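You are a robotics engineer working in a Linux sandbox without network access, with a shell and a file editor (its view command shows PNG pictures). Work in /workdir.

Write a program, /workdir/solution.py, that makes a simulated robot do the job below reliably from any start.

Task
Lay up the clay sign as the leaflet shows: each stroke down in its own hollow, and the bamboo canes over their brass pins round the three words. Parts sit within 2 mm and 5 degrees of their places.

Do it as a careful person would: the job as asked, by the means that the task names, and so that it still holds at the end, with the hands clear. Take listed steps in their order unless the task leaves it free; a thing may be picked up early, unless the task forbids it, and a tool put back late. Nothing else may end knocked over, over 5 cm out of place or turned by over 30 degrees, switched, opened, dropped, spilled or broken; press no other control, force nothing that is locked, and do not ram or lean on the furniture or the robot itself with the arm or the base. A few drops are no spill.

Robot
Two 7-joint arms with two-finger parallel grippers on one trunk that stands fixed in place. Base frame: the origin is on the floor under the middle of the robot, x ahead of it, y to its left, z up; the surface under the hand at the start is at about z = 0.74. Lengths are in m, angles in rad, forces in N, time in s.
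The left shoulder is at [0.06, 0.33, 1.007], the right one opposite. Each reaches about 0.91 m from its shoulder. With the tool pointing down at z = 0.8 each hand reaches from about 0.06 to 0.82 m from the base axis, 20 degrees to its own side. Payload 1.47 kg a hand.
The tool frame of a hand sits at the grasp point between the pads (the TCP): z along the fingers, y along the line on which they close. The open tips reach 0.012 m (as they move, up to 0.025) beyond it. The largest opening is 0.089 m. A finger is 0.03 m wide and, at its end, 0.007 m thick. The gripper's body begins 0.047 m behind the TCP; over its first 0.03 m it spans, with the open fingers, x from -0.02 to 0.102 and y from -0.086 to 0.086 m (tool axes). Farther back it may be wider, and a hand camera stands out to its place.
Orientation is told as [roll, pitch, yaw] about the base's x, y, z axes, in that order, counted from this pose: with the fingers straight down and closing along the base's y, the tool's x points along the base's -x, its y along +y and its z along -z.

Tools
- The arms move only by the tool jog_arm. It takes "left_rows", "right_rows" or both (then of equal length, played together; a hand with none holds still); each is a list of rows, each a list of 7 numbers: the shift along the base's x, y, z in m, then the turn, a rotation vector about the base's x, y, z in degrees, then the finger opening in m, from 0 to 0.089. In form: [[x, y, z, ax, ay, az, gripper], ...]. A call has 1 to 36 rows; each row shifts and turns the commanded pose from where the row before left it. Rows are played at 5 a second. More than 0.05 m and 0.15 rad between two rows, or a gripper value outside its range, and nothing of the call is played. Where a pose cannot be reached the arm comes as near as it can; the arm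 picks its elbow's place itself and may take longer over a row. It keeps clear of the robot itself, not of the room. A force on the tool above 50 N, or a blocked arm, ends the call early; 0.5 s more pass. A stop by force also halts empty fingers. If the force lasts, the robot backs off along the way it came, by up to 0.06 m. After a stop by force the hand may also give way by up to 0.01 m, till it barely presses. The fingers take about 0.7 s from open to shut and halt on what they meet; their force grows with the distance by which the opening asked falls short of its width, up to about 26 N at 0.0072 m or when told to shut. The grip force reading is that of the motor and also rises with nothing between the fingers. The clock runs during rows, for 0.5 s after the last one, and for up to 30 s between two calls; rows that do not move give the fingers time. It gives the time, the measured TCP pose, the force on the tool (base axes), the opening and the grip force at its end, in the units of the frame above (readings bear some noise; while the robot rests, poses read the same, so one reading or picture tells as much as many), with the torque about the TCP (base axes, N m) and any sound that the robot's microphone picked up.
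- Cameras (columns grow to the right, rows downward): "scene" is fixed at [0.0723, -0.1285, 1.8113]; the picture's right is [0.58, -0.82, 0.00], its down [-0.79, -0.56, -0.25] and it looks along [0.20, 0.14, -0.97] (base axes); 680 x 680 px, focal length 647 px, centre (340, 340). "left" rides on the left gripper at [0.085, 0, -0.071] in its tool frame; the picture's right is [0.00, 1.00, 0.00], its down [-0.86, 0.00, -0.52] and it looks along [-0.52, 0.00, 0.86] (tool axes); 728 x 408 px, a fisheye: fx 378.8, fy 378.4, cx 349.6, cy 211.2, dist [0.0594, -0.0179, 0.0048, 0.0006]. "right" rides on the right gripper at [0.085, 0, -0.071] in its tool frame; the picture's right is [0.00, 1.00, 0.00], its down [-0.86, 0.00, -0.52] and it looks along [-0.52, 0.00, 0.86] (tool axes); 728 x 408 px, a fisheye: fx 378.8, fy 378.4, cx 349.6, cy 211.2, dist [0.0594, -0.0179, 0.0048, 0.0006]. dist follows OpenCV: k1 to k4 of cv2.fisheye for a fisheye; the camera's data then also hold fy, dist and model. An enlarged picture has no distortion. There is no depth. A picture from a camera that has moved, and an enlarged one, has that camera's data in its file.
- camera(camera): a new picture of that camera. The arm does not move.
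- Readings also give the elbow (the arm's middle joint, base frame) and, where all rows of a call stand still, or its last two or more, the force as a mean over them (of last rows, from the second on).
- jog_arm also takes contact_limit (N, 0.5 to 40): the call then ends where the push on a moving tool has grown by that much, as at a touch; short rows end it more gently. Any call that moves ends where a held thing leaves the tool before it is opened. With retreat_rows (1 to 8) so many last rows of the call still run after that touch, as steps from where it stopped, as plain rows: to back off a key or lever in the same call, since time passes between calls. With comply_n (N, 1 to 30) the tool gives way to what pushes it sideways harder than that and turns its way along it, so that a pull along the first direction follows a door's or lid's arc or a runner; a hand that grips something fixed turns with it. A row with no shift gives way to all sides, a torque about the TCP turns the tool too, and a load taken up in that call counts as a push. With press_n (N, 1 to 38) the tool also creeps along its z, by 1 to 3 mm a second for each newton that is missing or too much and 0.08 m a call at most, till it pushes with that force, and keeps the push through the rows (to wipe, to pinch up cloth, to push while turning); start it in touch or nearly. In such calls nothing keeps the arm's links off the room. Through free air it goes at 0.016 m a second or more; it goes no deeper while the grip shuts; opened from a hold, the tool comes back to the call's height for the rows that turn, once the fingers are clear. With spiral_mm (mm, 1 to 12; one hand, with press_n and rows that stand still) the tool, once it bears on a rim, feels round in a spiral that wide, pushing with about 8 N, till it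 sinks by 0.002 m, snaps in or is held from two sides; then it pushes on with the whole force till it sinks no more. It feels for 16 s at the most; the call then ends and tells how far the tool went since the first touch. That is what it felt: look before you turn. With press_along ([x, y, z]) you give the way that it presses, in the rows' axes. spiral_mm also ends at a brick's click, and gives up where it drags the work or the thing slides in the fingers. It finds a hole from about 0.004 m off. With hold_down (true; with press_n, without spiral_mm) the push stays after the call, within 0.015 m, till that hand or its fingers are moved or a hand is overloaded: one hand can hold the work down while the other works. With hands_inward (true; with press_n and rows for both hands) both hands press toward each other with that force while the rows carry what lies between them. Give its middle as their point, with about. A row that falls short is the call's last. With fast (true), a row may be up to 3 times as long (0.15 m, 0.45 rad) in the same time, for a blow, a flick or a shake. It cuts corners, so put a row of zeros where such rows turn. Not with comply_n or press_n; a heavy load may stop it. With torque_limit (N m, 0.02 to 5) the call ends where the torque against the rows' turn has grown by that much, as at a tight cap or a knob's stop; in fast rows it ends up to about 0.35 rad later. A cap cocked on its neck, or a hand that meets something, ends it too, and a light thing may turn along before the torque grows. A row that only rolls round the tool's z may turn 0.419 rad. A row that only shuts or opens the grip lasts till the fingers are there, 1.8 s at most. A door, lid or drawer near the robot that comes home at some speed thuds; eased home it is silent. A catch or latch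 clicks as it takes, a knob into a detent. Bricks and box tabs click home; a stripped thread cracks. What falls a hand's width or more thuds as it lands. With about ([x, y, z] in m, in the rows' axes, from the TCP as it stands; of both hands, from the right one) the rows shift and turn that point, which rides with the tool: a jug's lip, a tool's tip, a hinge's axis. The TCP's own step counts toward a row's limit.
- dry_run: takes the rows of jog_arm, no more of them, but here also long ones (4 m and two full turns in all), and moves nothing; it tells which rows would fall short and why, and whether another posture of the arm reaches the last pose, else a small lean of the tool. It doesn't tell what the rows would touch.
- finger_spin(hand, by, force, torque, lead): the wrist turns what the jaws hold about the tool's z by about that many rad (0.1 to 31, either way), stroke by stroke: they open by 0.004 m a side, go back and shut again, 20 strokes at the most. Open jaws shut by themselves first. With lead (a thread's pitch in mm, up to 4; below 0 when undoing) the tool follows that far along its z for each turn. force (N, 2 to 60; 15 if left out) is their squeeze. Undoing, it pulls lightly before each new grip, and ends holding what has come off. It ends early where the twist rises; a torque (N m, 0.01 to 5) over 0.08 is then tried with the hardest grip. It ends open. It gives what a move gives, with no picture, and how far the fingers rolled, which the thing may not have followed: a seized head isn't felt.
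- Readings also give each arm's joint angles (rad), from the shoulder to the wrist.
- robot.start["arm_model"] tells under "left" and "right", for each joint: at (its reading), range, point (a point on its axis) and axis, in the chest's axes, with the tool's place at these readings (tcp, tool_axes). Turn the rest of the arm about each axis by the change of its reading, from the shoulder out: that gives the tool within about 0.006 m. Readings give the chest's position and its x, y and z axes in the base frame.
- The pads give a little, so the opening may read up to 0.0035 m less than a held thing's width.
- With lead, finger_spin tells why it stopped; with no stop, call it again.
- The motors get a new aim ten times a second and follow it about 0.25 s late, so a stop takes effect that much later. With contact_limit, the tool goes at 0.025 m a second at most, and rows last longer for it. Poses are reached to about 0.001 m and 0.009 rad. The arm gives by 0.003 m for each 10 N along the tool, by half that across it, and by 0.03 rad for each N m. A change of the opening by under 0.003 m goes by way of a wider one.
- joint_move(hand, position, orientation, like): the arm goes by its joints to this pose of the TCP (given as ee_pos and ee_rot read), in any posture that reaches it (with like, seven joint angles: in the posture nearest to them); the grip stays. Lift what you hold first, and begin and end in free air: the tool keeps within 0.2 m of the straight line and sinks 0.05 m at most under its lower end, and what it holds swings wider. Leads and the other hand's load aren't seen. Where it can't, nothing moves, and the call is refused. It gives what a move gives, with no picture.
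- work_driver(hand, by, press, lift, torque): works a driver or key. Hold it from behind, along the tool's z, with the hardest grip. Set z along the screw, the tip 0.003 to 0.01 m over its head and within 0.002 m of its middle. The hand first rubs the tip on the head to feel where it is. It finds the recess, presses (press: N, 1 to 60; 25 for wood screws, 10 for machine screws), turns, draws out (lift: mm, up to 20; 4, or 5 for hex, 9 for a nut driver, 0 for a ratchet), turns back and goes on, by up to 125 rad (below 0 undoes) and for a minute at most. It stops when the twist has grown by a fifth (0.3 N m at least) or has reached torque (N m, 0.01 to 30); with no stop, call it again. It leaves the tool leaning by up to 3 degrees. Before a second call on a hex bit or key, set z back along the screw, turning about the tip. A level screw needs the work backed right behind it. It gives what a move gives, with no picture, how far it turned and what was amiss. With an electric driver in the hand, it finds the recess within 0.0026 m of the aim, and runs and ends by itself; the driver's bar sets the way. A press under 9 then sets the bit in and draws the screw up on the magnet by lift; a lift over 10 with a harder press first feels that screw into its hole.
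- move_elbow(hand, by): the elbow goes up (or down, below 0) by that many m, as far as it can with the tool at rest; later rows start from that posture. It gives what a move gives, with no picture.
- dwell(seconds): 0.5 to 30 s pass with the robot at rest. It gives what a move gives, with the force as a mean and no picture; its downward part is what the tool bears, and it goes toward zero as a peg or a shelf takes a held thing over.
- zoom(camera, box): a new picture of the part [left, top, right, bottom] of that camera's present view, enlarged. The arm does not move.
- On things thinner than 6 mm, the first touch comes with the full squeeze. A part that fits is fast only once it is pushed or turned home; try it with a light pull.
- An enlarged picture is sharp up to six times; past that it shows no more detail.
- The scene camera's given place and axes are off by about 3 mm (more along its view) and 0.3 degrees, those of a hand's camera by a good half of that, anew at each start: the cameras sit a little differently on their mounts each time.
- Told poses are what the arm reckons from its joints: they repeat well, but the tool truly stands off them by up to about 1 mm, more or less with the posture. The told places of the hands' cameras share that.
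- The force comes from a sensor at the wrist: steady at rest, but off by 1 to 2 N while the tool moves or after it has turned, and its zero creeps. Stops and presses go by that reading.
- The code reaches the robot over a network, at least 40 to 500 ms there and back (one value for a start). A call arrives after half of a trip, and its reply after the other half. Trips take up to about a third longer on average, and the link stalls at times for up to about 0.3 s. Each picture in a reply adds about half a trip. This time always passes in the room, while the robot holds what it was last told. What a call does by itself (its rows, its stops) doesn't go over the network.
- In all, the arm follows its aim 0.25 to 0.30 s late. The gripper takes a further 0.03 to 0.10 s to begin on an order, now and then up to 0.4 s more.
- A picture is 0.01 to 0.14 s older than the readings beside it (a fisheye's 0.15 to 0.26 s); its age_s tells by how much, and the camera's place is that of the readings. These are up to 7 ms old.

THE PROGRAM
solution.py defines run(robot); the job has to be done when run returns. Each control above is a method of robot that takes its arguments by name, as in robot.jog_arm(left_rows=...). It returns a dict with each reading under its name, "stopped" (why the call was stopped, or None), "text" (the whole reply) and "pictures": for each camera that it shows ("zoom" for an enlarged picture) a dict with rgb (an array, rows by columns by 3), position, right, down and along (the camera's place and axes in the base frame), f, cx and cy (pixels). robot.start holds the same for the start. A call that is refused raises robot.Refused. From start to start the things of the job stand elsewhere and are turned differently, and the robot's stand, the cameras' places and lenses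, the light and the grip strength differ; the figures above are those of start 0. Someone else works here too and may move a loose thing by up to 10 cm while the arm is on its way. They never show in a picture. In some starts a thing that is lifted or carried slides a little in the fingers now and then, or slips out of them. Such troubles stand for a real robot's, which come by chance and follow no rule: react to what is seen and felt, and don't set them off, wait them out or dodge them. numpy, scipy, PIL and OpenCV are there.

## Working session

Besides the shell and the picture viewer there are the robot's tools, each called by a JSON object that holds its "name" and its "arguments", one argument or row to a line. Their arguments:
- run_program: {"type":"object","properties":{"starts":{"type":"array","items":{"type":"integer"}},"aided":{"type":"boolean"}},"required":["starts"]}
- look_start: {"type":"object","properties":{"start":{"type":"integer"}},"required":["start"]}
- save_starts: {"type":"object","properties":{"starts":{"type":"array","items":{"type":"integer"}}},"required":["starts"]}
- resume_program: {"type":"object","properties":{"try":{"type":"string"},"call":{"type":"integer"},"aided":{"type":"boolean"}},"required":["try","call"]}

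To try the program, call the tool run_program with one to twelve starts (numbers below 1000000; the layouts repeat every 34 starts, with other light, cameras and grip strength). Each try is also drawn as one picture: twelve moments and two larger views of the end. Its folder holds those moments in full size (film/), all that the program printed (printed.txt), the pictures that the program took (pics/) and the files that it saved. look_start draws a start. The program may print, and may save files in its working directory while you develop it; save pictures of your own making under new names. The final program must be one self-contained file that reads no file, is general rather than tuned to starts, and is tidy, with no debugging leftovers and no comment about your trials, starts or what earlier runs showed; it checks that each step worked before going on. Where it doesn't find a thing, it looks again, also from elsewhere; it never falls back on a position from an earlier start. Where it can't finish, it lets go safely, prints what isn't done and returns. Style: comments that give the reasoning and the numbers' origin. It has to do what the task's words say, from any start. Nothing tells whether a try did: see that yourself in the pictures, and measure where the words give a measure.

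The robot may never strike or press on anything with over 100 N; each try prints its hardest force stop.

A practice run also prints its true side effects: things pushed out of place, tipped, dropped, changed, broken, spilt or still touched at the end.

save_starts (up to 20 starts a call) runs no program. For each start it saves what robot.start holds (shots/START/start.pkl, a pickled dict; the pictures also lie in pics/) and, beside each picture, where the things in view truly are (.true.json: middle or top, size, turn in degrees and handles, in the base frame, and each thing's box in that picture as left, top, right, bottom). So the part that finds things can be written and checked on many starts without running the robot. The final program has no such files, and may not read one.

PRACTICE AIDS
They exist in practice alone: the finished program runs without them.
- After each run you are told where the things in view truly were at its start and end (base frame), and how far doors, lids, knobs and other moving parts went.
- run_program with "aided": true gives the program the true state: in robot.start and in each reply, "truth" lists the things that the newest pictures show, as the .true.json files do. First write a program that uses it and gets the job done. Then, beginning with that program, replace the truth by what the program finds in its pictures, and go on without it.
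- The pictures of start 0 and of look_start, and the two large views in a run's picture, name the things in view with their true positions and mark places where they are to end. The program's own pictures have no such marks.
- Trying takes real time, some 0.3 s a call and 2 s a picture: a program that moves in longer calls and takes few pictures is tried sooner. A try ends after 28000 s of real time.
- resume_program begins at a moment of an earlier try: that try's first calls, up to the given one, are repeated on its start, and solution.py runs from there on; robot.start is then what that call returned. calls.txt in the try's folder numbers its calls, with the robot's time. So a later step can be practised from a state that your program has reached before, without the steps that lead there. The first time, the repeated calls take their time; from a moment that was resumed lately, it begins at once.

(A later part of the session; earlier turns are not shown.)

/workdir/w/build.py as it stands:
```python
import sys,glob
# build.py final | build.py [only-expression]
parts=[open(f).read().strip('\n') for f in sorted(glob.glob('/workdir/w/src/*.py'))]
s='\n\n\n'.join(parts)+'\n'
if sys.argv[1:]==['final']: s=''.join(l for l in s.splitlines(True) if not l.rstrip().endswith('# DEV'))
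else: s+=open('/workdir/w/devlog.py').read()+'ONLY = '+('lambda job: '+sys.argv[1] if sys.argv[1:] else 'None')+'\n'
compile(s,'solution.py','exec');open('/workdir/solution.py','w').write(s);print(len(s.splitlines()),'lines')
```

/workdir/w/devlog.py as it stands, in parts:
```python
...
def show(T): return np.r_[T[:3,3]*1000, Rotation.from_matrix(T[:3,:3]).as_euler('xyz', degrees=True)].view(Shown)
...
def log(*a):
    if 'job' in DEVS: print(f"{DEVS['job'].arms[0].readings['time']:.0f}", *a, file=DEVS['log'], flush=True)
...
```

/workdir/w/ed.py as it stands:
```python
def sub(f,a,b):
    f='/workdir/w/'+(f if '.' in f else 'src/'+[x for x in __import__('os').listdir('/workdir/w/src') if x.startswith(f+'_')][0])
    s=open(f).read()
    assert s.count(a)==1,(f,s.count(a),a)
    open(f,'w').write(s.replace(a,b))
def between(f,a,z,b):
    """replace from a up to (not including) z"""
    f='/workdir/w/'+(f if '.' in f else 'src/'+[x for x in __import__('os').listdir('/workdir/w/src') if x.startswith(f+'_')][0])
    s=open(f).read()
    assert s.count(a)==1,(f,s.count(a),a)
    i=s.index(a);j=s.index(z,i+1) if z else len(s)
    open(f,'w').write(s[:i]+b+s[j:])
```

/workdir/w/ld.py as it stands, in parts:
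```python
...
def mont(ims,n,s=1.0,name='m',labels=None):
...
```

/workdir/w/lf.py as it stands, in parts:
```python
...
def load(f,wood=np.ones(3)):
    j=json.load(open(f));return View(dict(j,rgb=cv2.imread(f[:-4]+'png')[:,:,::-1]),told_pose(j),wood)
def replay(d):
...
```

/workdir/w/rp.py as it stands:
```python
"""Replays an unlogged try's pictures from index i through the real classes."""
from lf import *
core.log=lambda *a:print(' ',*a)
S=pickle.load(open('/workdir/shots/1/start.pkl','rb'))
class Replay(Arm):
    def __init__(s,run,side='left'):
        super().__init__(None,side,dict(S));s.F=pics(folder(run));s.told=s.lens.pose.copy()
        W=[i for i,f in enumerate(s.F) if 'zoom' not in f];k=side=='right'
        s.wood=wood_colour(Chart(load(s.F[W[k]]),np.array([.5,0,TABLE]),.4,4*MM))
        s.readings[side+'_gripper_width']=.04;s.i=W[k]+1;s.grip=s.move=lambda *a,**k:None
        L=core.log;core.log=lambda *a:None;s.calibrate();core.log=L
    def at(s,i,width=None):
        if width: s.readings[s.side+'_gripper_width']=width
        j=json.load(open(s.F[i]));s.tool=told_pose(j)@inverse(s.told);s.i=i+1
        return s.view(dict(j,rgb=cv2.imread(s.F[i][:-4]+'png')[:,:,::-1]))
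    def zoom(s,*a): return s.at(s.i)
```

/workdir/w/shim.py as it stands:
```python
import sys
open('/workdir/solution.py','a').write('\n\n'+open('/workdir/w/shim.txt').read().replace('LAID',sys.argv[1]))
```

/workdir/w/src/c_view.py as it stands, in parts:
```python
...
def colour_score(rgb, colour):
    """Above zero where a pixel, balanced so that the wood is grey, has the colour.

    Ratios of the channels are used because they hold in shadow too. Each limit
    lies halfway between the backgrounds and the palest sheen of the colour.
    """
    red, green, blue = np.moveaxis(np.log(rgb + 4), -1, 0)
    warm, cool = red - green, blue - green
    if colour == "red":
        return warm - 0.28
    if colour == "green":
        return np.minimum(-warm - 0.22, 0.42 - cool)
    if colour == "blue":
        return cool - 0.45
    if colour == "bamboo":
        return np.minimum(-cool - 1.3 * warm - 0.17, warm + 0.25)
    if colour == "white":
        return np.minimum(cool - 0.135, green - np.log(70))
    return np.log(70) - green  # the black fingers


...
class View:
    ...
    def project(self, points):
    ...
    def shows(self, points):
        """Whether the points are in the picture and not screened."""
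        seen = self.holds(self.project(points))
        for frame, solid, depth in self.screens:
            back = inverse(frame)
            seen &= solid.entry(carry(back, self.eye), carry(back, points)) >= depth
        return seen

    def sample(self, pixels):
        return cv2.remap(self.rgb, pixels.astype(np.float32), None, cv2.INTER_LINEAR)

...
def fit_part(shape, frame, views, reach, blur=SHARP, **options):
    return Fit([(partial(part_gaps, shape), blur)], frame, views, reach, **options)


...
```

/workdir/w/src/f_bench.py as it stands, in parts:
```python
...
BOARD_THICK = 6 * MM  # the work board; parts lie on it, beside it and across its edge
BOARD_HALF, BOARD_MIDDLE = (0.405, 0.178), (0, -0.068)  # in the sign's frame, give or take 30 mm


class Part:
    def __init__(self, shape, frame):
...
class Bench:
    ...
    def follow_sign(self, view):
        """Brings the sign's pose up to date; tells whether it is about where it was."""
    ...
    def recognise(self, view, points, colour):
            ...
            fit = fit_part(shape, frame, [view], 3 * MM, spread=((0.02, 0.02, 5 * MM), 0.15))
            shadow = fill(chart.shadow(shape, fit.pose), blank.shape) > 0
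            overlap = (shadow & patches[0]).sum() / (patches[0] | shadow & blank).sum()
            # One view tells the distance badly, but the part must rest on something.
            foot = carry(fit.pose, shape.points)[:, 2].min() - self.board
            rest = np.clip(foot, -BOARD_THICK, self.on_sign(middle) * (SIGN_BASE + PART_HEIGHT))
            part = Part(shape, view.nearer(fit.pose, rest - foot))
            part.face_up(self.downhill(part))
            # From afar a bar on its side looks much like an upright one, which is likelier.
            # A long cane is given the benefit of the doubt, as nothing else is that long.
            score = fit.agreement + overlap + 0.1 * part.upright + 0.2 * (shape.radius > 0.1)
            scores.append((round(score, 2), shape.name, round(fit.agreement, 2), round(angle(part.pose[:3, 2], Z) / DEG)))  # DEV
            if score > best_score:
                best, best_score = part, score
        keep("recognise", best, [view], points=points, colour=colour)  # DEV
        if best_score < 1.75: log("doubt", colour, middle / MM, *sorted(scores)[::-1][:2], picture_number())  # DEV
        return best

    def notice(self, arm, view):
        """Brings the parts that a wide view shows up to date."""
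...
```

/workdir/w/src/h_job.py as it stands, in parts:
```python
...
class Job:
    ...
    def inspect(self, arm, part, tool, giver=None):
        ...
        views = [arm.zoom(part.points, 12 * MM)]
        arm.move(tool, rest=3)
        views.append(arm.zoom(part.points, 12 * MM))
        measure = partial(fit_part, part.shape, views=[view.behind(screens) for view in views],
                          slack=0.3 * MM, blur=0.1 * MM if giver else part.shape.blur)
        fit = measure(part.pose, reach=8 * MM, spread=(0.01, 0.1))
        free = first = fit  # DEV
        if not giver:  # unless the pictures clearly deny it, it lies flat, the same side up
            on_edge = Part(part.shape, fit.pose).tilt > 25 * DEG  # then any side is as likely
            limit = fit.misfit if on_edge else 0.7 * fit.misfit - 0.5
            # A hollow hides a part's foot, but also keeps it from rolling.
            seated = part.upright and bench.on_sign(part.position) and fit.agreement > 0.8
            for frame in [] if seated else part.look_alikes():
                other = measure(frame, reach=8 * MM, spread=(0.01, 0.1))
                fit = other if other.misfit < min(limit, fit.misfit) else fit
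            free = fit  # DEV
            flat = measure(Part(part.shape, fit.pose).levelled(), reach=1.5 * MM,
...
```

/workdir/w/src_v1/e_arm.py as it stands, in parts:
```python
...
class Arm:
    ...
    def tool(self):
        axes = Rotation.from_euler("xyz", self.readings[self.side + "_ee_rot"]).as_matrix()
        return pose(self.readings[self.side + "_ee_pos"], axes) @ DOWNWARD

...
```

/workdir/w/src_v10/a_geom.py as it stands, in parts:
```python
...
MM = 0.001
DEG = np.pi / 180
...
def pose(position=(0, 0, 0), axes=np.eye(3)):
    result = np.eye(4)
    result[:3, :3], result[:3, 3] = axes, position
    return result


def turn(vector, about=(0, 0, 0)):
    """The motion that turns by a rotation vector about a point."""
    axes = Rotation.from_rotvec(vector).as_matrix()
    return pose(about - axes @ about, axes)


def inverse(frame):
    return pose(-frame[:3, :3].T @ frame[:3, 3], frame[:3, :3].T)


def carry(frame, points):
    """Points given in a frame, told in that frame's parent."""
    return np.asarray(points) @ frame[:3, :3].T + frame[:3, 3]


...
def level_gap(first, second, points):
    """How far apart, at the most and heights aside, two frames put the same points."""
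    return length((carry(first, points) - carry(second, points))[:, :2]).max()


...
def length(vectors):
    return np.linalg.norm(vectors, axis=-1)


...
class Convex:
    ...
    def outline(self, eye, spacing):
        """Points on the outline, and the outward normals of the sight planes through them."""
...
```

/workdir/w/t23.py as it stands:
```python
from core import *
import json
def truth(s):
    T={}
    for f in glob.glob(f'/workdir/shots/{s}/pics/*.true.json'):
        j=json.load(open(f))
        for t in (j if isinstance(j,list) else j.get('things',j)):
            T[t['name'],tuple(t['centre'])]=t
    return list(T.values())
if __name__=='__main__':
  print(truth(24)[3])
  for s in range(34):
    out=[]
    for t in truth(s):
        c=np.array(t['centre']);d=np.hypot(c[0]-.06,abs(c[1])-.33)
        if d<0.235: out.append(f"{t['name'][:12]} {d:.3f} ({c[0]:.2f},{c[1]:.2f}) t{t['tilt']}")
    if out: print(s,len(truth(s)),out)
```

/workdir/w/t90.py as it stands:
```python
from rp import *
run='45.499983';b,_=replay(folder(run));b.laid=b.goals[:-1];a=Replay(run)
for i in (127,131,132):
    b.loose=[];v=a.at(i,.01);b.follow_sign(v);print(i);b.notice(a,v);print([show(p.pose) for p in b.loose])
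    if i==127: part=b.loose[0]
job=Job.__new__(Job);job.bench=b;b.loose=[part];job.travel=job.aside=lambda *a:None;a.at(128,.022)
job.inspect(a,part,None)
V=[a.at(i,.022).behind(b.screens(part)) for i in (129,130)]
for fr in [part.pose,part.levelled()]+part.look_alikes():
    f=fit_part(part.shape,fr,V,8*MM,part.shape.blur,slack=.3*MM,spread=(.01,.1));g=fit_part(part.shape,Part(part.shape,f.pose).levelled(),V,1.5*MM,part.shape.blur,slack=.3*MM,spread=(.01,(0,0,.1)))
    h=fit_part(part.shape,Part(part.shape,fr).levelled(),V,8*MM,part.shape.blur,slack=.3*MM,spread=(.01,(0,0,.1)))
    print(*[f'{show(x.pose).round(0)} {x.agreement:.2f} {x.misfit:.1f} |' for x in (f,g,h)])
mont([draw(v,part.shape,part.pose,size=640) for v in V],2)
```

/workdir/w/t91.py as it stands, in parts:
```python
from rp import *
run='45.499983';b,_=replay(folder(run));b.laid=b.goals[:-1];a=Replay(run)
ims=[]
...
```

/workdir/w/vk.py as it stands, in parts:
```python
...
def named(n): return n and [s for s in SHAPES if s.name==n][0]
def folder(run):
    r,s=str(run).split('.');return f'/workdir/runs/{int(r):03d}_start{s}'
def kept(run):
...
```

View /workdir/w/m.png

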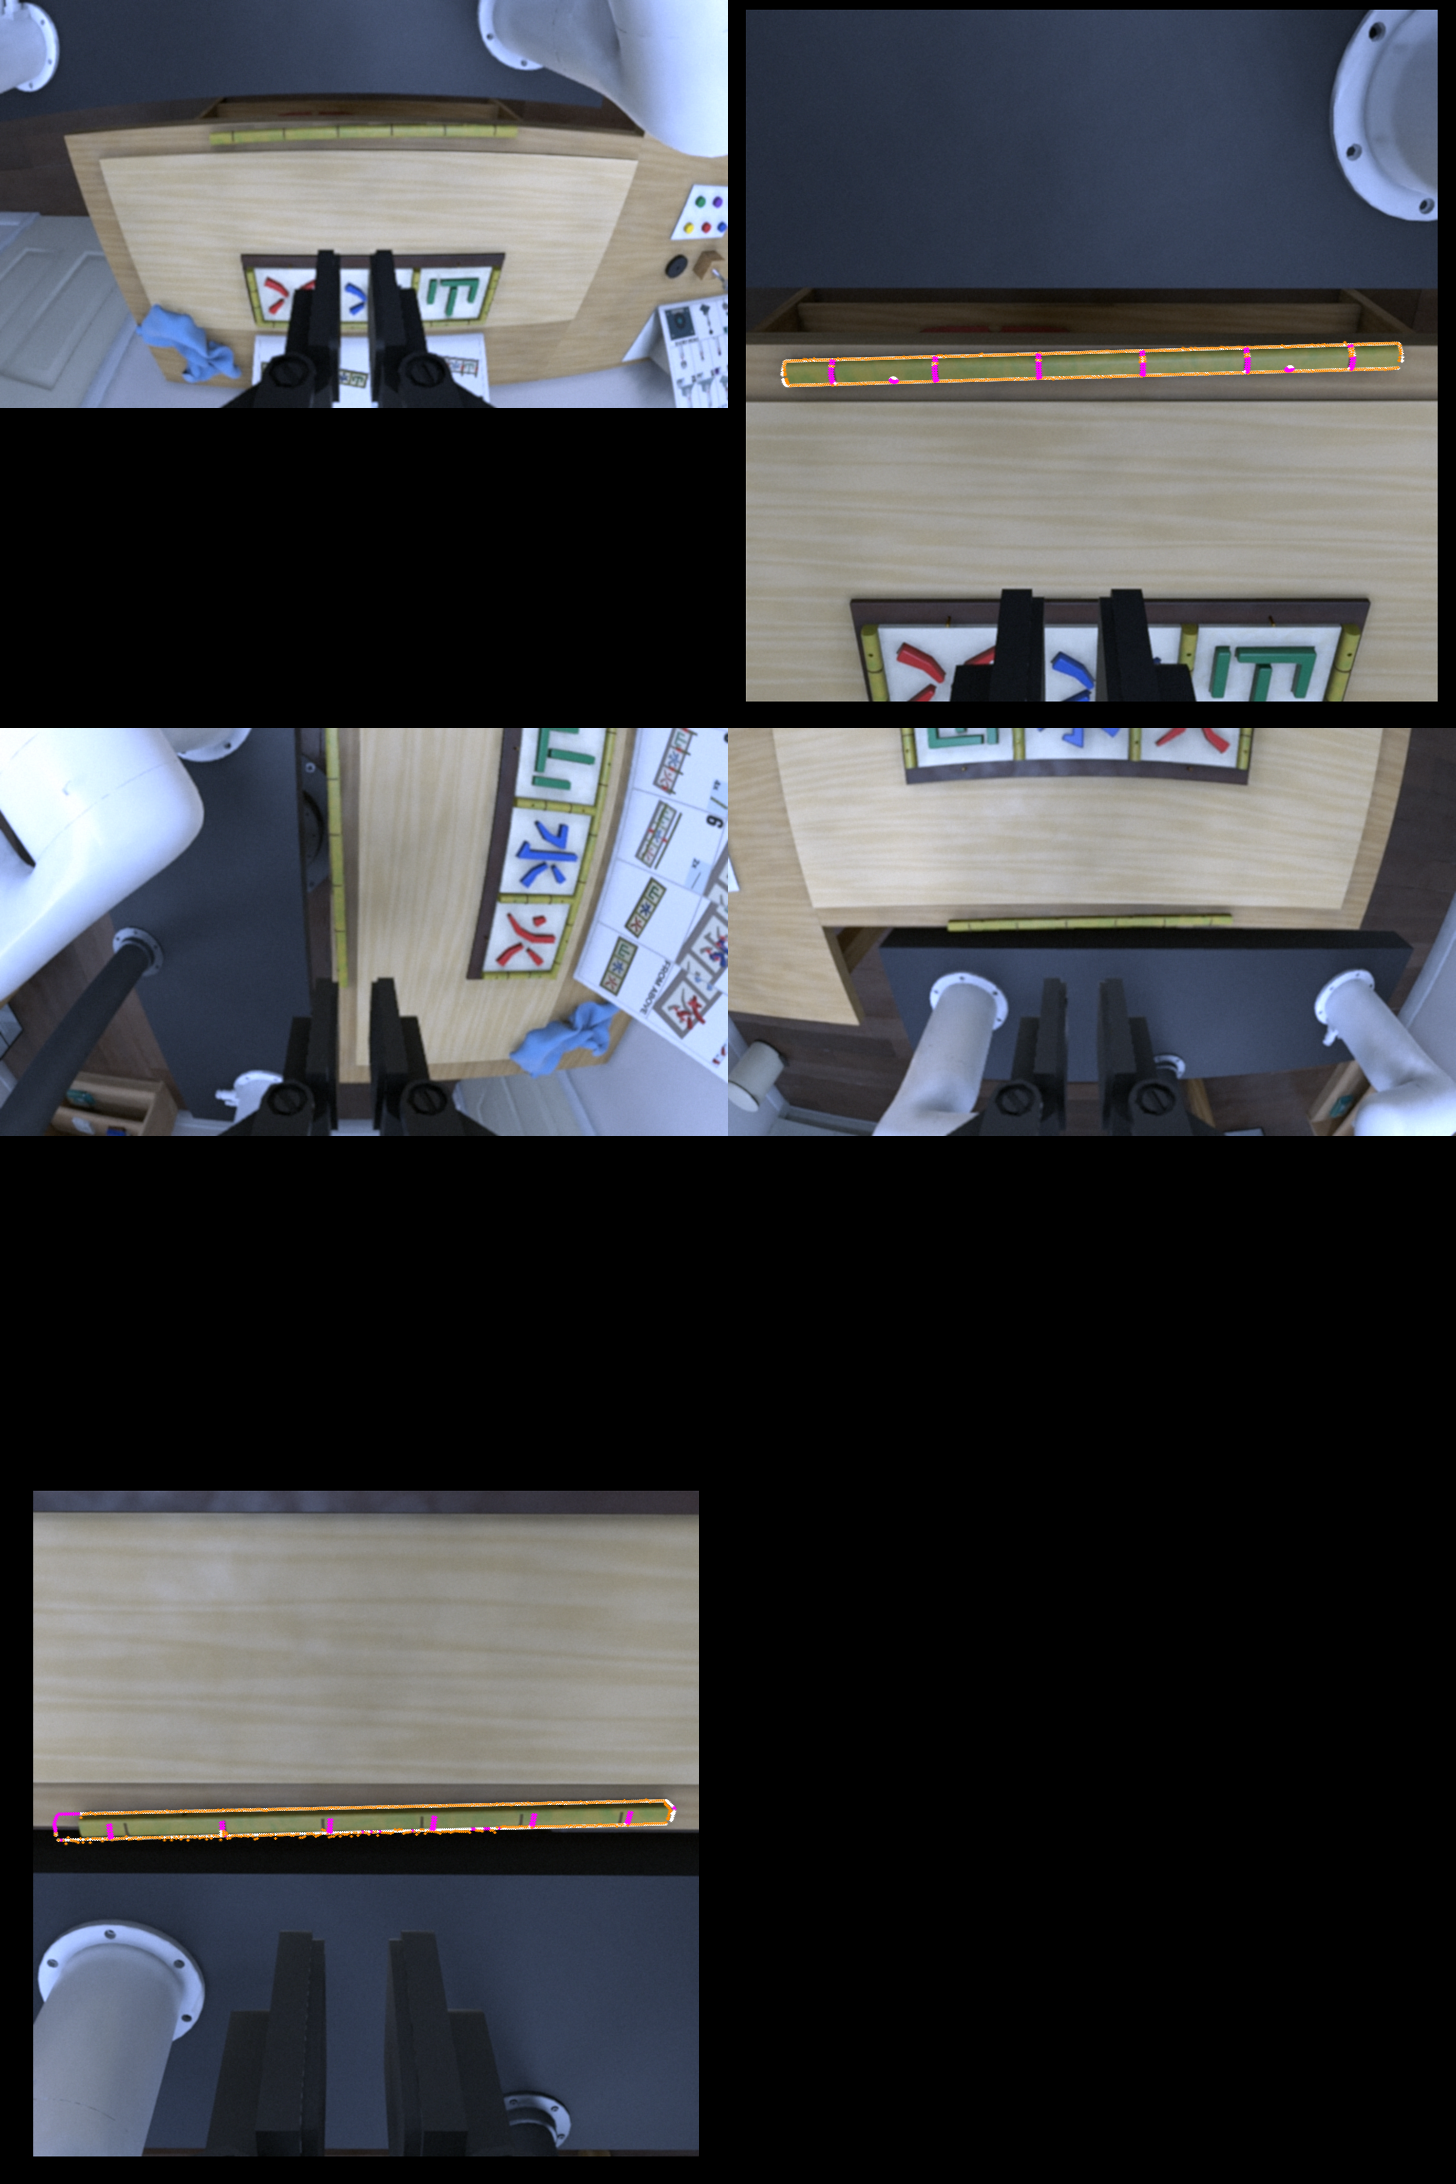

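```bash
cd /workdir/w; export OMP_NUM_THREADS=1 OPENBLAS_NUM_THREADS=1; cat vk.py | head -60; grep -n "chord\|droop\|radius" src/b_model.py; ls ../runs/*/ | grep -i "pkl\|keep" | sort | uniq -c | head
```

```text
from core import *
import sys,pickle,json,os
def named(n): return n and [s for s in SHAPES if s.name==n][0]
def folder(run):
    r,s=str(run).split('.');return f'/workdir/runs/{int(r):03d}_start{s}'
def kept(run):
    d=folder(run)
    K=pickle.load(open(d+'/kept.pkl','rb'))
    J={}
    for f in glob.glob(d+'/pics/*.json'):
        if 'true' in f: continue
        j=json.load(open(f));J[(tuple(np.round(j['position'],4)),j['cx'],j['cy'],j.get('age_s'))]=f[:-4]+'png'
    def view(m):
        (pic,mount,wood,tool,width,n),screens=m
        f=J[(tuple(np.round(pic['position'],4)),pic['cx'],pic['cy'],pic['age_s'])]
        v=View(dict(pic,rgb=cv2.imread(f)[:,:,::-1]),mount if np.ndim(mount)==2 else told_pose(pic)@pose(mount),wood);v.screens=[Screen(p,Convex(P),d) for p,P,d in screens];v.tool=tool;v.n=n;v.width=width;v.file=f
        return v
    for k in K:
        k['shape']=named(k['shape']);k['n']=k['views'][-1][0][5];k['get']=lambda k=k:[view(m) for m in k['views']]
    return K
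if __name__=='__main__':
    # vk.py ncols size  run:n|tag,... [full]
    ims=[];lab=[];size=int(sys.argv[2])
    for a in sys.argv[3:]:
      if ':' not in a: continue
      run,sel=a.split(':');sel=sel.split(',')
      for k in kept(run):
        if str(k['n']) in sel or k['tag'] in sel:
            for v in k['get']():
                if k['shape']: ims.append(draw(v,k['shape'],k['prior' if 'prior' in sys.argv else 'pose'],size=size,crop='full' not in sys.argv))
                else: ims.append(cv2.resize(np.clip(v.rgb,0,255).astype(np.uint8),None,fx=size/728,fy=size/728,interpolation=cv2.INTER_AREA))
                lab.append(f"{run}:{v.n} {k['tag']}")
    mont(ims,int(sys.argv[1]),labels=lab)
14:HOLE_RADIUS = 2 * MM   # for pins of radius 1.5 mm
76:        self.radius = length(self.points).max()
77:        self.droop = self.radius * 5 * DEG  # allowed for in case it swivels in the fingers
78:        self.leeway = 1.8 * MM + self.radius * 0.2 * DEG  # the task's 2 mm; lenses err in angle
103:    chord: from end to end; twins: turns that leave it looking the same;
130:        self.chord = unit(spine[-1] - spine[0])
132:        broad = length(np.roll(hull, -1, 0) - hull) > 0.5 * self.radius
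140:            self.twins.append(turn(np.pi * self.chord))
176:        self.chord, self.normals, self.rests = X, [Y, Z], [-Z, Y, -Y]
     91 kept.pkl
      2 log.pkl
     90 track.pkl
```

```bash
cd /workdir/w; export OMP_NUM_THREADS=1 OPENBLAS_NUM_THREADS=1; cat > t92.py <<'E'
from rp import *
# pitch of all recognised long canes in logged tries
out=[]
for d in sorted(glob.glob('../runs/*/kept.pkl')):
    n=d.split('/')[-2];run=f"{int(n[:3])}.{n.split('start')[1]}"
    try: K=pickle.load(open(d,'rb'))
    except Exception as e: continue
    for i,k in enumerate(K):
        if k['tag']=='recognise' and k['shape']=='long cane': out.append((round(float(np.degrees(np.arcsin(k['pose'][2,0]))),1),run,i))
out.sort(key=lambda o:-abs(o[0]));print(len(out),out[:15]);pickle.dump(out,open('longrec.pkl','wb'))
E
python t92.py
```

```text
188 [(-2.1, '12.1', 126), (0.4, '14.25', 13), (0.4, '14.25', 16), (0.4, '22.30613', 13), (0.3, '9.15', 14), (0.3, '9.15', 176), (-0.3, '12.23', 14), (-0.3, '12.29', 9), (-0.3, '12.29', 12), (0.3, '13.0', 14), (0.3, '16.7412', 11), (0.3, '16.7412', 14), (0.3, '21.20424', 13), (0.3, '24.40802', 11), (0.3, '24.40802', 12)]
```

```bash
cd /workdir/w; export OMP_NUM_THREADS=1 OPENBLAS_NUM_THREADS=1; cat > t93.py <<'E'
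from rp import *
run='45.499983';b,_=replay(folder(run));b.laid=b.goals[:-1];a=Replay(run)
orig=core.fit_part
def fp(shape,frame,views,reach,**o):
    f=orig(shape,frame,views,reach,**o)
    print('guess',show(frame).round(0),'->',show(f.pose).round(0),f'{f.agreement:.2f} swell {f.swell/MM:.2f}')
    for sp in (.04,.015):
        g=orig(shape,frame,views,reach,spread=((.02,.02,5*MM),(.15,sp,.15)),axes=turn(np.arctan2(frame[1,0],frame[0,0])*Z)[:3,:3])
        print('    ',sp,show(g.pose).round(0),f'{g.agreement:.2f}')
    g=orig(shape,frame,views,reach,spread=((.02,.02,5*MM),.03));print('    all .03',show(g.pose).round(0),f'{g.agreement:.2f}')
    return f
core.fit_part=fp
for i in (127,132):
    b.loose=[];v=a.at(i,.01);b.follow_sign(v);b.notice(a,v)
z=a.at(133,.01);im=np.uint8(np.clip(z.rgb,0,255))[325:395,30:330];m=(colour_score(z.rgb,'bamboo')>0)[325:395,30:330]
mont([cv2.resize(x,None,fx=4,fy=4,interpolation=cv2.INTER_NEAREST) for x in (im,np.uint8(np.dstack([m]*3)*255))],1)
E
python t93.py | tail -n +3
```

```text
guess [210. 136. 752. -90.   0. -89.] -> [211. 137. 747. -99.   1. -88.] 0.88 swell 0.06
     0.04 [211. 137. 747. -98.   0. -88.] 0.88
     0.015 [211. 137. 747. -99.   1. -88.] 0.88
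    all .03 [211. 138. 747. -92.   0. -88.] 0.86
guess [207. 140. 752. -90.   0.  91.] -> [209. 138. 747. -82.   0.  92.] 0.86 swell 0.04
     0.04 [209. 138. 747. -84.   0.  92.] 0.85
     0.015 [209. 138. 747. -83.   0.  92.] 0.86
    all .03 [209. 138. 747. -88.   0.  92.] 0.87
guess [210. 137. 752.   0.   0.  91.] -> [210. 138. 749.  31.   0.  92.] 0.79 swell 0.05
     0.04 [211. 138. 749.  31.   0.  92.] 0.79
     0.015 [211. 138. 749.  22.  -0.  92.] 0.79
    all .03 [210. 138. 749.   9.  -0.  92.] 0.75
guess [215. 139. 752. -90.   0. -88.] -> [ 219.  125.  759. -100.   11.  -94.] 0.61 swell 0.04
     0.04 [217. 127. 756. -84.   9. -93.] 0.62
     0.015 [ 213.  136.  749. -100.    3.  -90.] 0.56
    all .03 [213. 138. 749. -89.   2. -89.] 0.54
guess [212. 141. 752. -90.   0.  92.] -> [ 210.  139.  747. -104.   -1.   91.] 0.61 swell 0.02
     0.04 [211. 139. 749. -70.  -1.  91.] 0.63
     0.015 [211. 139. 749. -68.  -1.  91.] 0.62
    all .03 [210. 139. 747. -91.  -1.  91.] 0.59
guess [213. 139. 752.   0.   0.  92.] -> [210. 139. 747. -37.  -1.  91.] 0.55 swell 0.07
     0.04 [210. 139. 748. -29.  -1.  91.] 0.55
     0.015 [210. 139. 747. -30.  -1.  91.] 0.55
    all .03 [211. 139. 748.  -5.  -1.  91.] 0.51
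  doubt bamboo [207.51 145.06 752.02] (1.69, 'long cane', 0.55, 37) (1.65, 'long cane', 0.61, 104) #0
```

View /workdir/w/m.png

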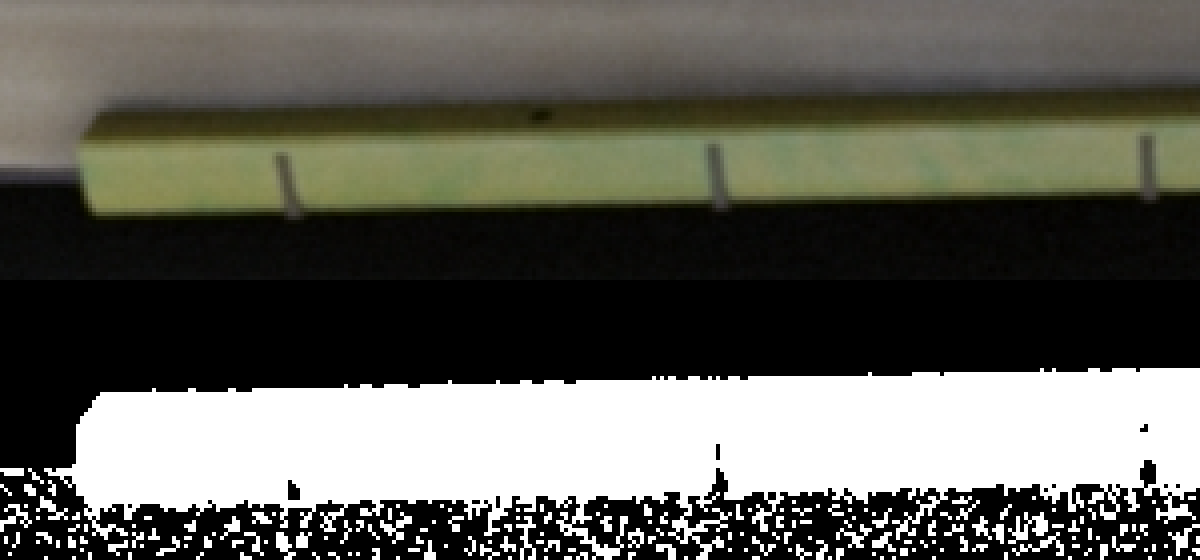

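```bash
cd /workdir/w; export OMP_NUM_THREADS=1 OPENBLAS_NUM_THREADS=1; cat > t94.py <<'E'
from rp import *
run='45.499983';a=Replay(run);z=a.at(133,.01);B=z.rgb[382:395,60:330].reshape(-1,3);print('black',B.mean(0),B.std(0))
out=[]
for d in sorted(glob.glob('../runs/*/kept.pkl')):
    n=d.split('/')[-2];run=f"{int(n[:3])}.{n.split('start')[1]}"
    if int(n[:3]) not in (21,22,24): continue
    lo={}
    for k in kept(run):
        if k['shape'] and k['shape'].colour=='bamboo' and k['tag'] in('inspect','sight','seated'):
            for v in k['get']():
                sh,fr=k['shape'],k['pose'];p,nn=sh.outline(carry(inverse(fr),v.eye));p=carry(fr,p-1.5*MM*nn);p=p[v.shows(p)]
                if len(p)>20:
                    c=v.sample(v.project(p)[None])[0];c=c[colour_score(c,'bamboo')>0]
                    if len(c)>10: lo.setdefault(k['tag'],[]).append(np.percentile(c[:,1],10))
    out.append([int(min(lo.get(t,[99]))) for t in ('inspect','sight','seated')])
print(np.sort(np.array(out),0).T)
E
python t94.py
```

```text
black [8.42 8.2  7.2 ] [1.83 1.96 2.44]
[[38 42 44 45 46 48 49 49 50 51 51 52 53 53 53 54 54 54 55 56 56 56 57 58 59 59 59 59 61 61 62 64 64 67 67 68]
 [ 7  8  8 10 11 11 12 12 12 12 12 13 13 13 13 13 14 14 15 15 15 15 15 16 17 17 17 18 18 19 19 19 19 19 19 20]
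 [24 30 31 32 32 33 33 34 34 35 36 37 37 40 40 40 41 42 42 43 45 45 45 45 46 46 47 47 49 49 50 50 51 51 52 54]]
```

```bash
cd /workdir/w; export OMP_NUM_THREADS=1 OPENBLAS_NUM_THREADS=1; cat > t95.py <<'E'
from rp import *
base=core.colour_score
V={'base':base,'clip12':lambda rgb,c:base(np.maximum(rgb,12),c),'floor18':lambda rgb,c:base(rgb,c) if c=='black' else np.minimum(base(rgb,c),np.log((rgb.max(-1)+4)/22))}
R=[]
for d in sorted(glob.glob('../runs/*/kept.pkl')):
    n=d.split('/')[-2];run=f"{int(n[:3])}.{n.split('start')[1]}"
    if int(n[:3])!=int(sys.argv[1]): continue
    for k in kept(run):
        if not k['shape'] or k['tag'] not in('inspect','sight','seated'): continue
        vs=k['get']();sh=k['shape'];row=[]
        for f in V.values():
            core.colour_score=f
            if k['tag']=='inspect': x=fit_part(sh,k['pose'],vs,1.5*MM,sh.blur,slack=.3*MM,spread=(.01,(0,0,.1)));s=0
            elif k['tag']=='seated': x=fit_part(sh,k['prior'],vs,3*MM,spread=((3*MM,3*MM,0),(0,0,3*MM/sh.radius)));s=0
            else:
                ax=vs[0].tool[:3,:3];m=partial(fit_part,sh,views=vs,axes=ax,blur=.15*MM)
                x=m(k['prior'],reach=1.5*MM,spread=((MM,.3*MM,0),(0,0,.02)))
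                y=min((m(pose(a*MM*ax[:,0])@k['prior'],reach=3*MM,spread=((2*MM,.5*MM,MM),(0,.05,max(MM/sh.radius,.02)))) for a in(0,3,-3,6,-6)),key=lambda f:f.misfit)
                s=y.misfit<.5*x.misfit-1;x=y if s else x
            row.append((x.agreement,x.misfit,s,x.pose))
        R.append((run,k['n'],k['tag'],sh.colour,[(a,m,s,level_gap(row[0][3],p,sh.marks)/MM) for a,m,s,p in row]))
pickle.dump(R,open(f't95_{sys.argv[1]}.pkl','wb'))
E
time (python t95.py 24 & python t95.py 22; wait); python - <<'E'
import pickle,numpy as np
R=pickle.load(open('t95_24.pkl','rb'))+pickle.load(open('t95_22.pkl','rb'))
np.set_printoptions(precision=3,suppress=True,linewidth=200)
for t in('inspect','sight','seated'):
  for c in('green','blue','red','bamboo'):
    A=np.array([r[4] for r in R if r[2]==t and r[3]==c],float)
    print(t,c,len(A),'agr',A[:,:,0].mean(0),'mis',A[:,:,1].mean(0),'slid',A[:,:,2].sum(0),'gap95',np.percentile(A[:,1:,3],95,axis=0),'max',A[:,1:,3].max(0))
E
```

```text
inspect green 87 agr [0.906 0.906 0.906] mis [3.562 3.554 3.552] slid [0. 0. 0.] gap95 [0.    0.005] max [0.105 0.137]
inspect blue 152 agr [0.859 0.859 0.859] mis [4.961 4.963 4.962] slid [0. 0. 0.] gap95 [0.003 0.004] max [0.026 0.028]
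inspect red 118 agr [0.936 0.937 0.937] mis [2.704 2.676 2.67 ] slid [0. 0. 0.] gap95 [0.013 0.013] max [0.043 0.044]
inspect bamboo 179 agr [0.908 0.909 0.909] mis [3.267 3.237 3.249] slid [0. 0. 0.] gap95 [0.012 0.011] max [1.695 0.199]
sight green 80 agr [0.996 0.997 0.997] mis [0.542 0.511 0.497] slid [2. 2. 2.] gap95 [0.038 0.05 ] max [0.068 0.162]
sight blue 127 agr [0.938 0.942 0.941] mis [2.904 2.762 2.817] slid [7. 8. 7.] gap95 [0.43  0.301] max [1.654 1.07 ]
sight red 115 agr [0.922 0.918 0.915] mis [2.738 2.83  2.912] slid [3. 3. 3.] gap95 [0.11 0.12] max [0.196 0.466]
sight bamboo 148 agr [0.905 0.909 0.906] mis [3.323 3.277 3.376] slid [0. 0. 0.] gap95 [0.063 0.06 ] max [0.118 0.125]
seated green 183 agr [0.959 0.959 0.959] mis [1.381 1.383 1.384] slid [0. 0. 0.] gap95 [0. 0.] max [0.098 0.098]
seated blue 247 agr [0.816 0.816 0.816] mis [5.126 5.128 5.129] slid [0. 0. 0.] gap95 [0. 0.] max [0.039 0.036]
seated red 244 agr [0.961 0.961 0.961] mis [1.327 1.324 1.324] slid [0. 0. 0.] gap95 [0. 0.] max [0.01 0.02]
seated bamboo 294 agr [0.852 0.853 0.854] mis [5.107 5.074 5.062] slid [0. 0. 0.] gap95 [0.019 0.023] max [0.115 0.128]
real	4m24.536s
user	8m40.008s
sys	0m2.123s
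```

```bash
cd /workdir/w; export OMP_NUM_THREADS=1 OPENBLAS_NUM_THREADS=1; cat > t96.py <<'E'
from rp import *
base=core.colour_score
V={'base':base,'clip12':lambda rgb,c:base(np.maximum(rgb,12),c),'floor18':lambda rgb,c:base(rgb,c) if c=='black' else np.minimum(base(rgb,c),np.log((rgb.max(-1)+4)/22))}
run='45.499983';b,_=replay(folder(run));b.laid=b.goals[:-1];a=Replay(run);w=a.wood.copy()
orig=core.fit_part;core.log=lambda *a:None;core.log_part=lambda *a,**k:None
def fp(*a,**o):
    f=orig(*a,**o);print(f'{f.agreement:.2f}@{show(f.pose)[3]:.0f}',end=' ');return f
core.fit_part=fp
for n,f in V.items():
  core.colour_score=f
  for g in (1,1.5):
    a.wood=w/g
    for i in (127,132):
        print(n,g,i,end=': ');b.loose=[];v=a.at(i,.01);b.follow_sign(v);b.notice(a,v);print([show(p.pose).round(0) for p in b.loose])
E
python t96.py | tail -12
```

```text
base 1 127: 0.88@-99 0.86@-82 0.79@31 [array([210., 138., 751.,  31.,   0.,  92.])]
base 1 132: 0.61@-100 0.61@-104 0.55@-37 [array([213., 139., 753., -37.,  -1.,  91.])]
base 1.5 127: 0.85@-82 0.89@-98 0.79@-28 [array([210., 138., 750., -28.,  -0., -88.])]
base 1.5 132: 0.60@-68 0.63@-92 0.51@-19 [array([233., 127., 785., -92.,  11., -94.])]
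clip12 1 127: 0.89@-99 0.86@-83 0.80@-31 [array([210., 138., 750., -31.,   0., -88.])]
clip12 1 132: 0.74@-97 0.80@-95 0.78@6 [array([212., 139., 751.,   6.,   1., -89.])]
clip12 1.5 127: 0.86@-82 0.88@-98 0.80@-40 [array([210., 138., 750., -40.,  -0., -88.])]
clip12 1.5 132: 0.71@-90 0.82@-75 0.77@-6 [array([211., 140., 750.,  -6.,  -0.,  92.])]
floor18 1 127: 0.88@-100 0.86@-81 0.84@22 [array([210., 138., 750.,  22.,  -0.,  92.])]
floor18 1 132: 0.73@-99 0.84@-77 0.78@-1 [array([211., 139., 750.,  -1.,   1., -88.])]
floor18 1.5 127: 0.85@-82 0.88@-99 0.81@-42 [array([210., 138., 750., -42.,   0., -88.])]
floor18 1.5 132: 0.73@-100 0.80@-94 0.75@-38 [array([213., 140., 752., -38.,  -1.,  91.])]
```

```bash
cd /workdir/w; export OMP_NUM_THREADS=1 OPENBLAS_NUM_THREADS=1; python - <<'E'
from ed import *
sub('c','''    Ratios of the channels are used because they hold in shadow too. Each limit
    lies halfway between the backgrounds and the palest sheen of the colour.
    """
    red, green, blue = np.moveaxis(np.log(rgb + 4), -1, 0)
''','''    Ratios of the channels are used because they hold in shadow too; near black,
    where they would be mere grain, they are evened out. Each limit lies halfway
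    between the backgrounds and the palest sheen of the colour.
    """
    red, green, blue = np.moveaxis(np.log(np.maximum(rgb, 12) + 4), -1, 0)
''')
E
python build.py; cat > t97.py <<'E'
from rp import *
out=[]
for d in sorted(glob.glob('../runs/*/kept.pkl')):
    n=d.split('/')[-2]
    if int(n[:3])<12: continue
    K=pickle.load(open(d,'rb'))
    for i,k in enumerate(K):
        if k['tag']=='recognise' and k['shape']:
            p=Part(named(k['shape']),k['pose'])
            q=next((Part(p.shape,j['pose']) for j in K[i:] if j['tag']=='inspect' and j['shape']==k['shape'] and length(j['pose'][:3,3]-p.position)<.01),None)
            if q: out.append((n,k['shape'],int(p.upright),round(p.tilt/DEG),int(q.upright),round(q.tilt/DEG)))
print(len(out))
for o in out:
    if o[3]>17 or o[2]!=o[4] or o[5]>17: print(*o,end=' | ')
E
python t97.py
```

```text
2224 lines
1430
012_start1 short blue stroke 1 41 0 4 | 012_start1 short blue stroke 1 36 0 4 | 012_start1 short blue stroke 1 42 0 4 | 012_start1 short blue stroke 1 40 0 4 | 012_start1 short blue stroke 1 42 0 0 | 012_start1 short blue stroke 1 42 0 4 | 012_start1 short blue stroke 1 41 0 0 | 012_start1 short blue stroke 1 42 0 3 | 012_start1 long cane 1 15 1 32 | 012_start1 long cane 0 72 1 32 | 012_start1 long cane 1 16 1 32 | 012_start14 drop red stroke 0 30 1 0 | 012_start16 short green stroke 1 13 0 0 | 012_start22 short blue stroke 1 10 0 0 | 012_start22 short blue stroke 1 44 0 0 | 012_start22 short blue stroke 1 45 0 0 | 012_start22 short blue stroke 1 45 0 0 | 012_start22 short blue stroke 1 43 0 0 | 012_start22 short blue stroke 1 44 0 0 | 012_start22 short blue stroke 1 41 0 0 | 012_start22 short blue stroke 1 44 0 0 | 012_start22 short blue stroke 1 45 0 0 | 012_start22 short blue stroke 1 43 0 0 | 012_start22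 short blue stroke 1 21 0 7 | 012_start22 short blue stroke 1 43 0 0 | 012_start22 short blue stroke 1 43 0 0 | 012_start22 short blue stroke 1 42 0 0 | 012_start24 short blue stroke 1 18 1 0 | 012_start24 short red stroke 1 12 0 0 | 013_start103 short blue stroke 0 3 0 29 | 013_start13 long red stroke 1 1 1 20 | 013_start13 long cane 1 7 0 0 | 013_start13 short blue stroke 0 22 0 24 | 013_start50 short green stroke 1 11 0 0 | 013_start56 short blue stroke 1 10 0 0 | 013_start58 short blue stroke 1 19 1 0 | 013_start58 short red stroke 1 12 0 0 | 014_start18 short blue stroke 1 21 1 0 | 014_start2 angled blue stroke 1 22 1 19 | 014_start25 short cane 1 2 0 0 | 016_start2022 short green stroke 1 12 0 0 | 021_start20401 short blue stroke 1 5 0 0 | 021_start20414 short red stroke 1 11 0 0 | 021_start20422 short blue stroke 1 9 0 0 | 021_start20424 short red stroke 1 13 0 0 | 022_start30600 short blue stroke 0 11 0 29 | 022_start30612 angled blue stroke 1 16 1 18 | 022_start30614 drop red stroke 0 30 0 47 | 024_start40802 angled blue stroke 1 22 1 18 | 024_start40831 short blue stroke 1 25 1 0 | 041_start719085 long cane 1 11 0 0 | 041_start719085 long cane 1 6 0 0 | 042_start812840 angled blue stroke 1 22 1 21 | 
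```

```bash
cd /workdir/w; export OMP_NUM_THREADS=1 OPENBLAS_NUM_THREADS=1; python - <<'E'
from ed import *
sub('f','''give or take 30 mm

''','''give or take 30 mm
PROPPED = 27 * DEG  # a part that lies across that edge seldom leans by more

''')
between('f','            # From afar a bar on its side looks','            scores.append(','''            # From afar a bar on its side looks much like an upright one, which is likelier.
            likely = part.upright and part.tilt < PROPPED
            # A long cane gets the benefit of the doubt, as nothing else is that long.
            score = fit.agreement + overlap + 0.1 * likely + 0.2 * (shape.radius > 0.1)
''')
sub('h','.tilt > 25 * DEG  # then','.tilt > PROPPED  # then')
E
python build.py; python t90.py | sed -n 3,10p; python shim.py "self.goals[:-1]"; sed -n 430,442p ../runs/045_start499983/calls.txt | cut -c1-100
```

```text
2226 lines
127
  found long cane [210.42 137.01 748.98 -98.9    0.53 -88.13]  #0
[array([210.42, 137.01, 748.98, -98.9 ,   0.53, -88.13])]
131
[]
132
  found long cane [211.91 139.31 749.96 -75.75  -0.47  91.46]  #0
[array([211.91, 139.31, 749.96, -75.75,  -0.47,  91.46])]
430 761.8 s zoom
431 766.4 s jog_arm
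432 769.1 s jog_arm
433 770.5 s jog_arm
434 772.2 s jog_arm
435 773.6 s jog_arm
436 777.8 s jog_arm
437 782.3 s jog_arm
438 782.5 s camera
439 783.4 s zoom
440 787.8 s jog_arm
441 788.1 s zoom
442 790.1 s jog_arm
```

{"name": "resume_program", "arguments": {
  "try": "045_start499983",
  "call": 438
}}

```text
start 499983: the program ran to its end; ended at 926 s after 86 calls; force stops 0; side effects: none; picture: runs/049_start499983/film.png
truly, at the start (base frame, m): three-square sign middle [0.475, 0.16, 0.756], turned -90.0 degrees; long straight green stroke middle [0.38, 0.508, 0.753], turned 138.0 degrees; angled green stroke middle [0.487, 0.561, 0.751], turned -25.0 degrees; short straight green stroke middle [0.358, 0.338, 0.753], turned 62.0 degrees; hooked blue stroke middle [0.339, -0.24, 0.753], turned 150.0 degrees; angled blue stroke middle [0.463, 0.448, 0.753], turned 170.0 degrees; short blue stroke middle [0.491, -0.144, 0.753], turned -154.0 degrees; curved blue stroke middle [0.565, 0.501, 0.753], turned 136.0 degrees; drop red stroke middle [0.284, 0.082, 0.753], turned -173.0 degrees; short red stroke middle [0.253, 0.436, 0.753], turned -61.0 degrees; long curved red stroke middle [0.431, -0.229, 0.753], turned -103.0 degrees; curved red stroke middle [0.308, -0.073, 0.753], turned 27.0 degrees; short bamboo cane middle [0.357, 0.42, 0.753], turned -159.0 degrees; short bamboo cane middle [0.36, 0.16, 0.753], turned -90.0 degrees; short bamboo cane middle [0.36, 0.015, 0.753], turned -90.0 degrees; short bamboo cane middle [0.215, -0.158, 0.746], turned 89.0 degrees
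truly, at the end (base frame, m): three-square sign middle [0.477, 0.16, 0.756], turned -90.0 degrees; long straight green stroke middle [0.487, 0.286, 0.76], turned 90.0 degrees; angled green stroke middle [0.465, 0.293, 0.76], turned -90.0 degrees; short straight green stroke middle [0.464, 0.251, 0.76], turned 90.0 degrees; hooked blue stroke middle [0.476, 0.164, 0.76], turned -90.0 degrees; angled blue stroke middle [0.476, 0.186, 0.76], turned -90.0 degrees; short blue stroke middle [0.5, 0.133, 0.76], turned -90.0 degrees; curved blue stroke middle [0.463, 0.131, 0.76], turned -90.0 degrees; drop red stroke middle [0.488, 0.063, 0.761], turned -91.0 degrees; short red stroke middle [0.497, 0.004, 0.761], turned -90.0 degrees; long curved red stroke middle [0.479, 0.052, 0.761], turned -90.0 degrees; curved red stroke middle [0.455, 0.009, 0.761], turned -90.0 degrees; short bamboo cane middle [0.477, 0.349, 0.76], turned -180.0 degrees; short bamboo cane middle [0.477, 0.223, 0.76], turned 1.0 degrees; short bamboo cane middle [0.477, 0.097, 0.761], turned 1.0 degrees; short bamboo cane middle [0.478, -0.029, 0.761], turned 180.0 degrees
real 128 cpu 16 pictures 28
The sign is laid up.
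```

```bash
cd /workdir/w; cut -c1-170 ../runs/049_start499983/log.txt | tail -32; cat fin.py; export OMP_NUM_THREADS=1 OPENBLAS_NUM_THREADS=1; python build.py; (python mock.py "list(range(0,17))" > mockA.txt 2>&1 & python mock.py "list(range(17,34))" > mockB.txt 2>&1; wait); cut -c1-160 mockA.txt mockB.txt | tail -50
```

```text
815 lacks [] #10
819 in place? curved blue stroke p0.91/69 gap 1.4 #12
819 in place? curved red stroke p0.90/71 gap 1.4 #12
819 ===== long cane try 0
828 elbow left 0.7 -> 0.5
831 inspect 0.95 free 4.9/27.7 flat 1.9 by 4  [209.3 139.5 747 -90 0 91.5]  #14
831 plan left w14.0 c2.02 spin219 [17.2 -24.6 0 90 0 0]
838 inspect 0.90 free 3.8/1.7 flat 4.0 by 1  [209.8 139.8 746.5 -90 0 91.6]  #16
838 plan left w14.0 c2.34 spin219 [17.2 -25.1 0 90 0 0]
847 closed 13.9 of 14.0 [0.8 -0.2 0.4 0.4 -0.1 0.2]
848 meeting [420 0 884 -45 -20.3 -179.9] [-17.2 0 21.2 0 0 0] 196.32194814891025 162.75292622306023
854 elbow left 0.6 -> 0.6
861 inspect 0.89 free 3.8/46.9 flat 0.0 by 2  [422.4 -0.9 883.2 -43 -20.8 179.9]  #18
868 closed 12.4 of 12.0 [0.2 -0.4 0.2 -0.1 -0.1 -0.1]
884 sight s0.97/206 p0.89/174 4.5 3.8 moved [-0.1 -0.1 0 0 0 0.1]  #19
891 tap  short 1.4 [-0.3 0.2 -1.4 0.3 -0.3 0]
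904 in place? angled green stroke p0.91/95 gap 2.1 #22
904 in place? short green stroke p0.91/57 gap 1.6 #22
904 in place? hooked blue stroke p0.95/145 gap 1.6 #22
904 in place? curved blue stroke p0.86/69 gap 1.4 #22
904 in place? long red stroke p0.96/95 gap 1.7 #22
904 in place? curved red stroke p0.90/71 gap 2.1 #22
904 in place? short red stroke p0.99/69 gap 1.6 #22
904 in place? drop red stroke p0.99/71 gap 1.4 #22
904 ===== angled green stroke try 0
912 inspect 0.91 free 2.2/0.3 flat 2.6 by 3  [453.9 302.5 759.5 0 0 -90.4]  #24
912 accepted
912 ===== curved red stroke try 0
921 inspect 0.88 free 4.4/0.2 flat 4.4 by 2  [453.9 7.6 761.2 0 0 -90.5]  #27
921 accepted
926 !!! real 128 cpu 16 pictures 28
926 !!! The sign is laid up.
"""Last picture of each try, redrawn as a map of the sign."""
from vk import *
ims=[]
for d in sorted(glob.glob(f'/workdir/runs/{sys.argv[1]}_start*'),key=lambda d:int(d.split('start')[-1])):
    f=sorted(x for x in glob.glob(d+'/pics/*.json') if 'true' not in x)
    for g in f[::-1]:
        j=json.load(open(g))
        if 1.02<j['position'][2]<1.045 and j.get('model')!='fisheye': break
    v=View(dict(j,rgb=cv2.imread(g[:-4]+'png')[:,:,::-1]),told_pose(j));s=search_sign(View(dict(j,rgb=v.rgb),v.pose,wood_colour(Chart(v,np.r_[v.eye[:2],.74],.3,4*MM))),np.array([.5,0,.759]),[Part(sh,h) for sh in SHAPES for h in sh.homes])
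    if s is None: s=min(search_sign.fits,key=lambda f:f.misfit).pose
    xx,yy=np.meshgrid(np.linspace(-.215,.215,430),np.linspace(.088,-.088,176))
    im=np.uint8(np.clip(v.sample(v.project(carry(s,np.dstack([xx,yy,xx*0+.014]))))*1.15,0,255)).copy()
    for x,y in PINS: cv2.circle(im,(int(16*(x/MM+214.5)),int(16*(87.5-y/MM))),16*6,(255,0,255),1,cv2.LINE_AA,4)
    cv2.putText(im,d.split('start')[-1]+('' if g==f[-1] else '*'),(2,12),0,.42,(255,255,255),1,cv2.LINE_AA);ims.append(im)
while len(ims)%3: ims.append(ims[0]*0)
cv2.imwrite('m.png',np.vstack([np.hstack(ims[i:i+3]) for i in range(0,len(ims),3)])[:,:,::-1])
2226 lines
0 354s [] lifts 9 downs 1
1 357s ['short blue slow 13', 'drop red slow 9'] lifts 6 downs 1
2 323s ['hooked blue slow 8'] lifts 4 downs 0
3 333s [] lifts 10 downs 0
4 368s ['short cane slow 11', 'short cane slow 9'] lifts 5 downs 0
5 319s ['drop red slow 11'] lifts 5 downs 0
7 313s [] lifts 2 downs 0
6 344s ['short cane slow 12'] lifts 9 downs 0
8 312s [] lifts 6 downs 0
10 323s ['hooked blue slow 6'] lifts 6 downs 0
9 424s ['curved blue slow 8', 'short blue slow 8', 'short cane slow 10'] lifts 7 downs 4
11 326s ['drop red slow 11'] lifts 6 downs 0
12 350s ['long green lean 20/0'] lifts 10 downs 1
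13 337s ['drop red slow 6', 'short cane slow 7'] lifts 5 downs 0
14 376s ['short red lean 20/0', 'drop red slow 16'] lifts 8 downs 2
15 332s ['short red lean 11/5'] lifts 6 downs 1
16 356s ['short green lean 21/5', 'angled blue lean 10/0'] lifts 12 downs 2
18 324s ['drop red slow 7'] lifts 6 downs 0
17 328s [] lifts 5 downs 1
19 343s ['drop red lean 10/0'] lifts 8 downs 1
20 323s ['short blue slow 7'] lifts 4 downs 0
21 371s ['curved blue slow 6', 'drop red slow 16'] lifts 13 downs 1
22 382s ['short green lean 25/15', 'hooked blue slow 6', 'short blue slow 18'] lifts 8 downs 1
23 352s ['curved blue lean 10/10'] lifts 10 downs 1
24 396s ['short green lean 22/20', 'drop red slow 7', 'short cane lean 20/0', 'short cane slow 14'] lifts 12 downs 2
25 337s ['drop red slow 7'] lifts 5 downs 1
26 335s ['hooked blue slow 7'] lifts 5 downs 0
27 358s [] lifts 3 downs 3
     short red j4 l pick.travel -0.06 [ 222  395  823    0    0 -167]
28 332s [] lifts 9 downs 0
29 383s [] lifts 11 downs 0
30 328s ['drop red slow 10'] lifts 6 downs 0
31 334s ['hooked blue slow 6'] lifts 6 downs 0
32 323s [] lifts 7 downs 0
33 331s ['short red lean 20/0'] lifts 6 downs 1
```

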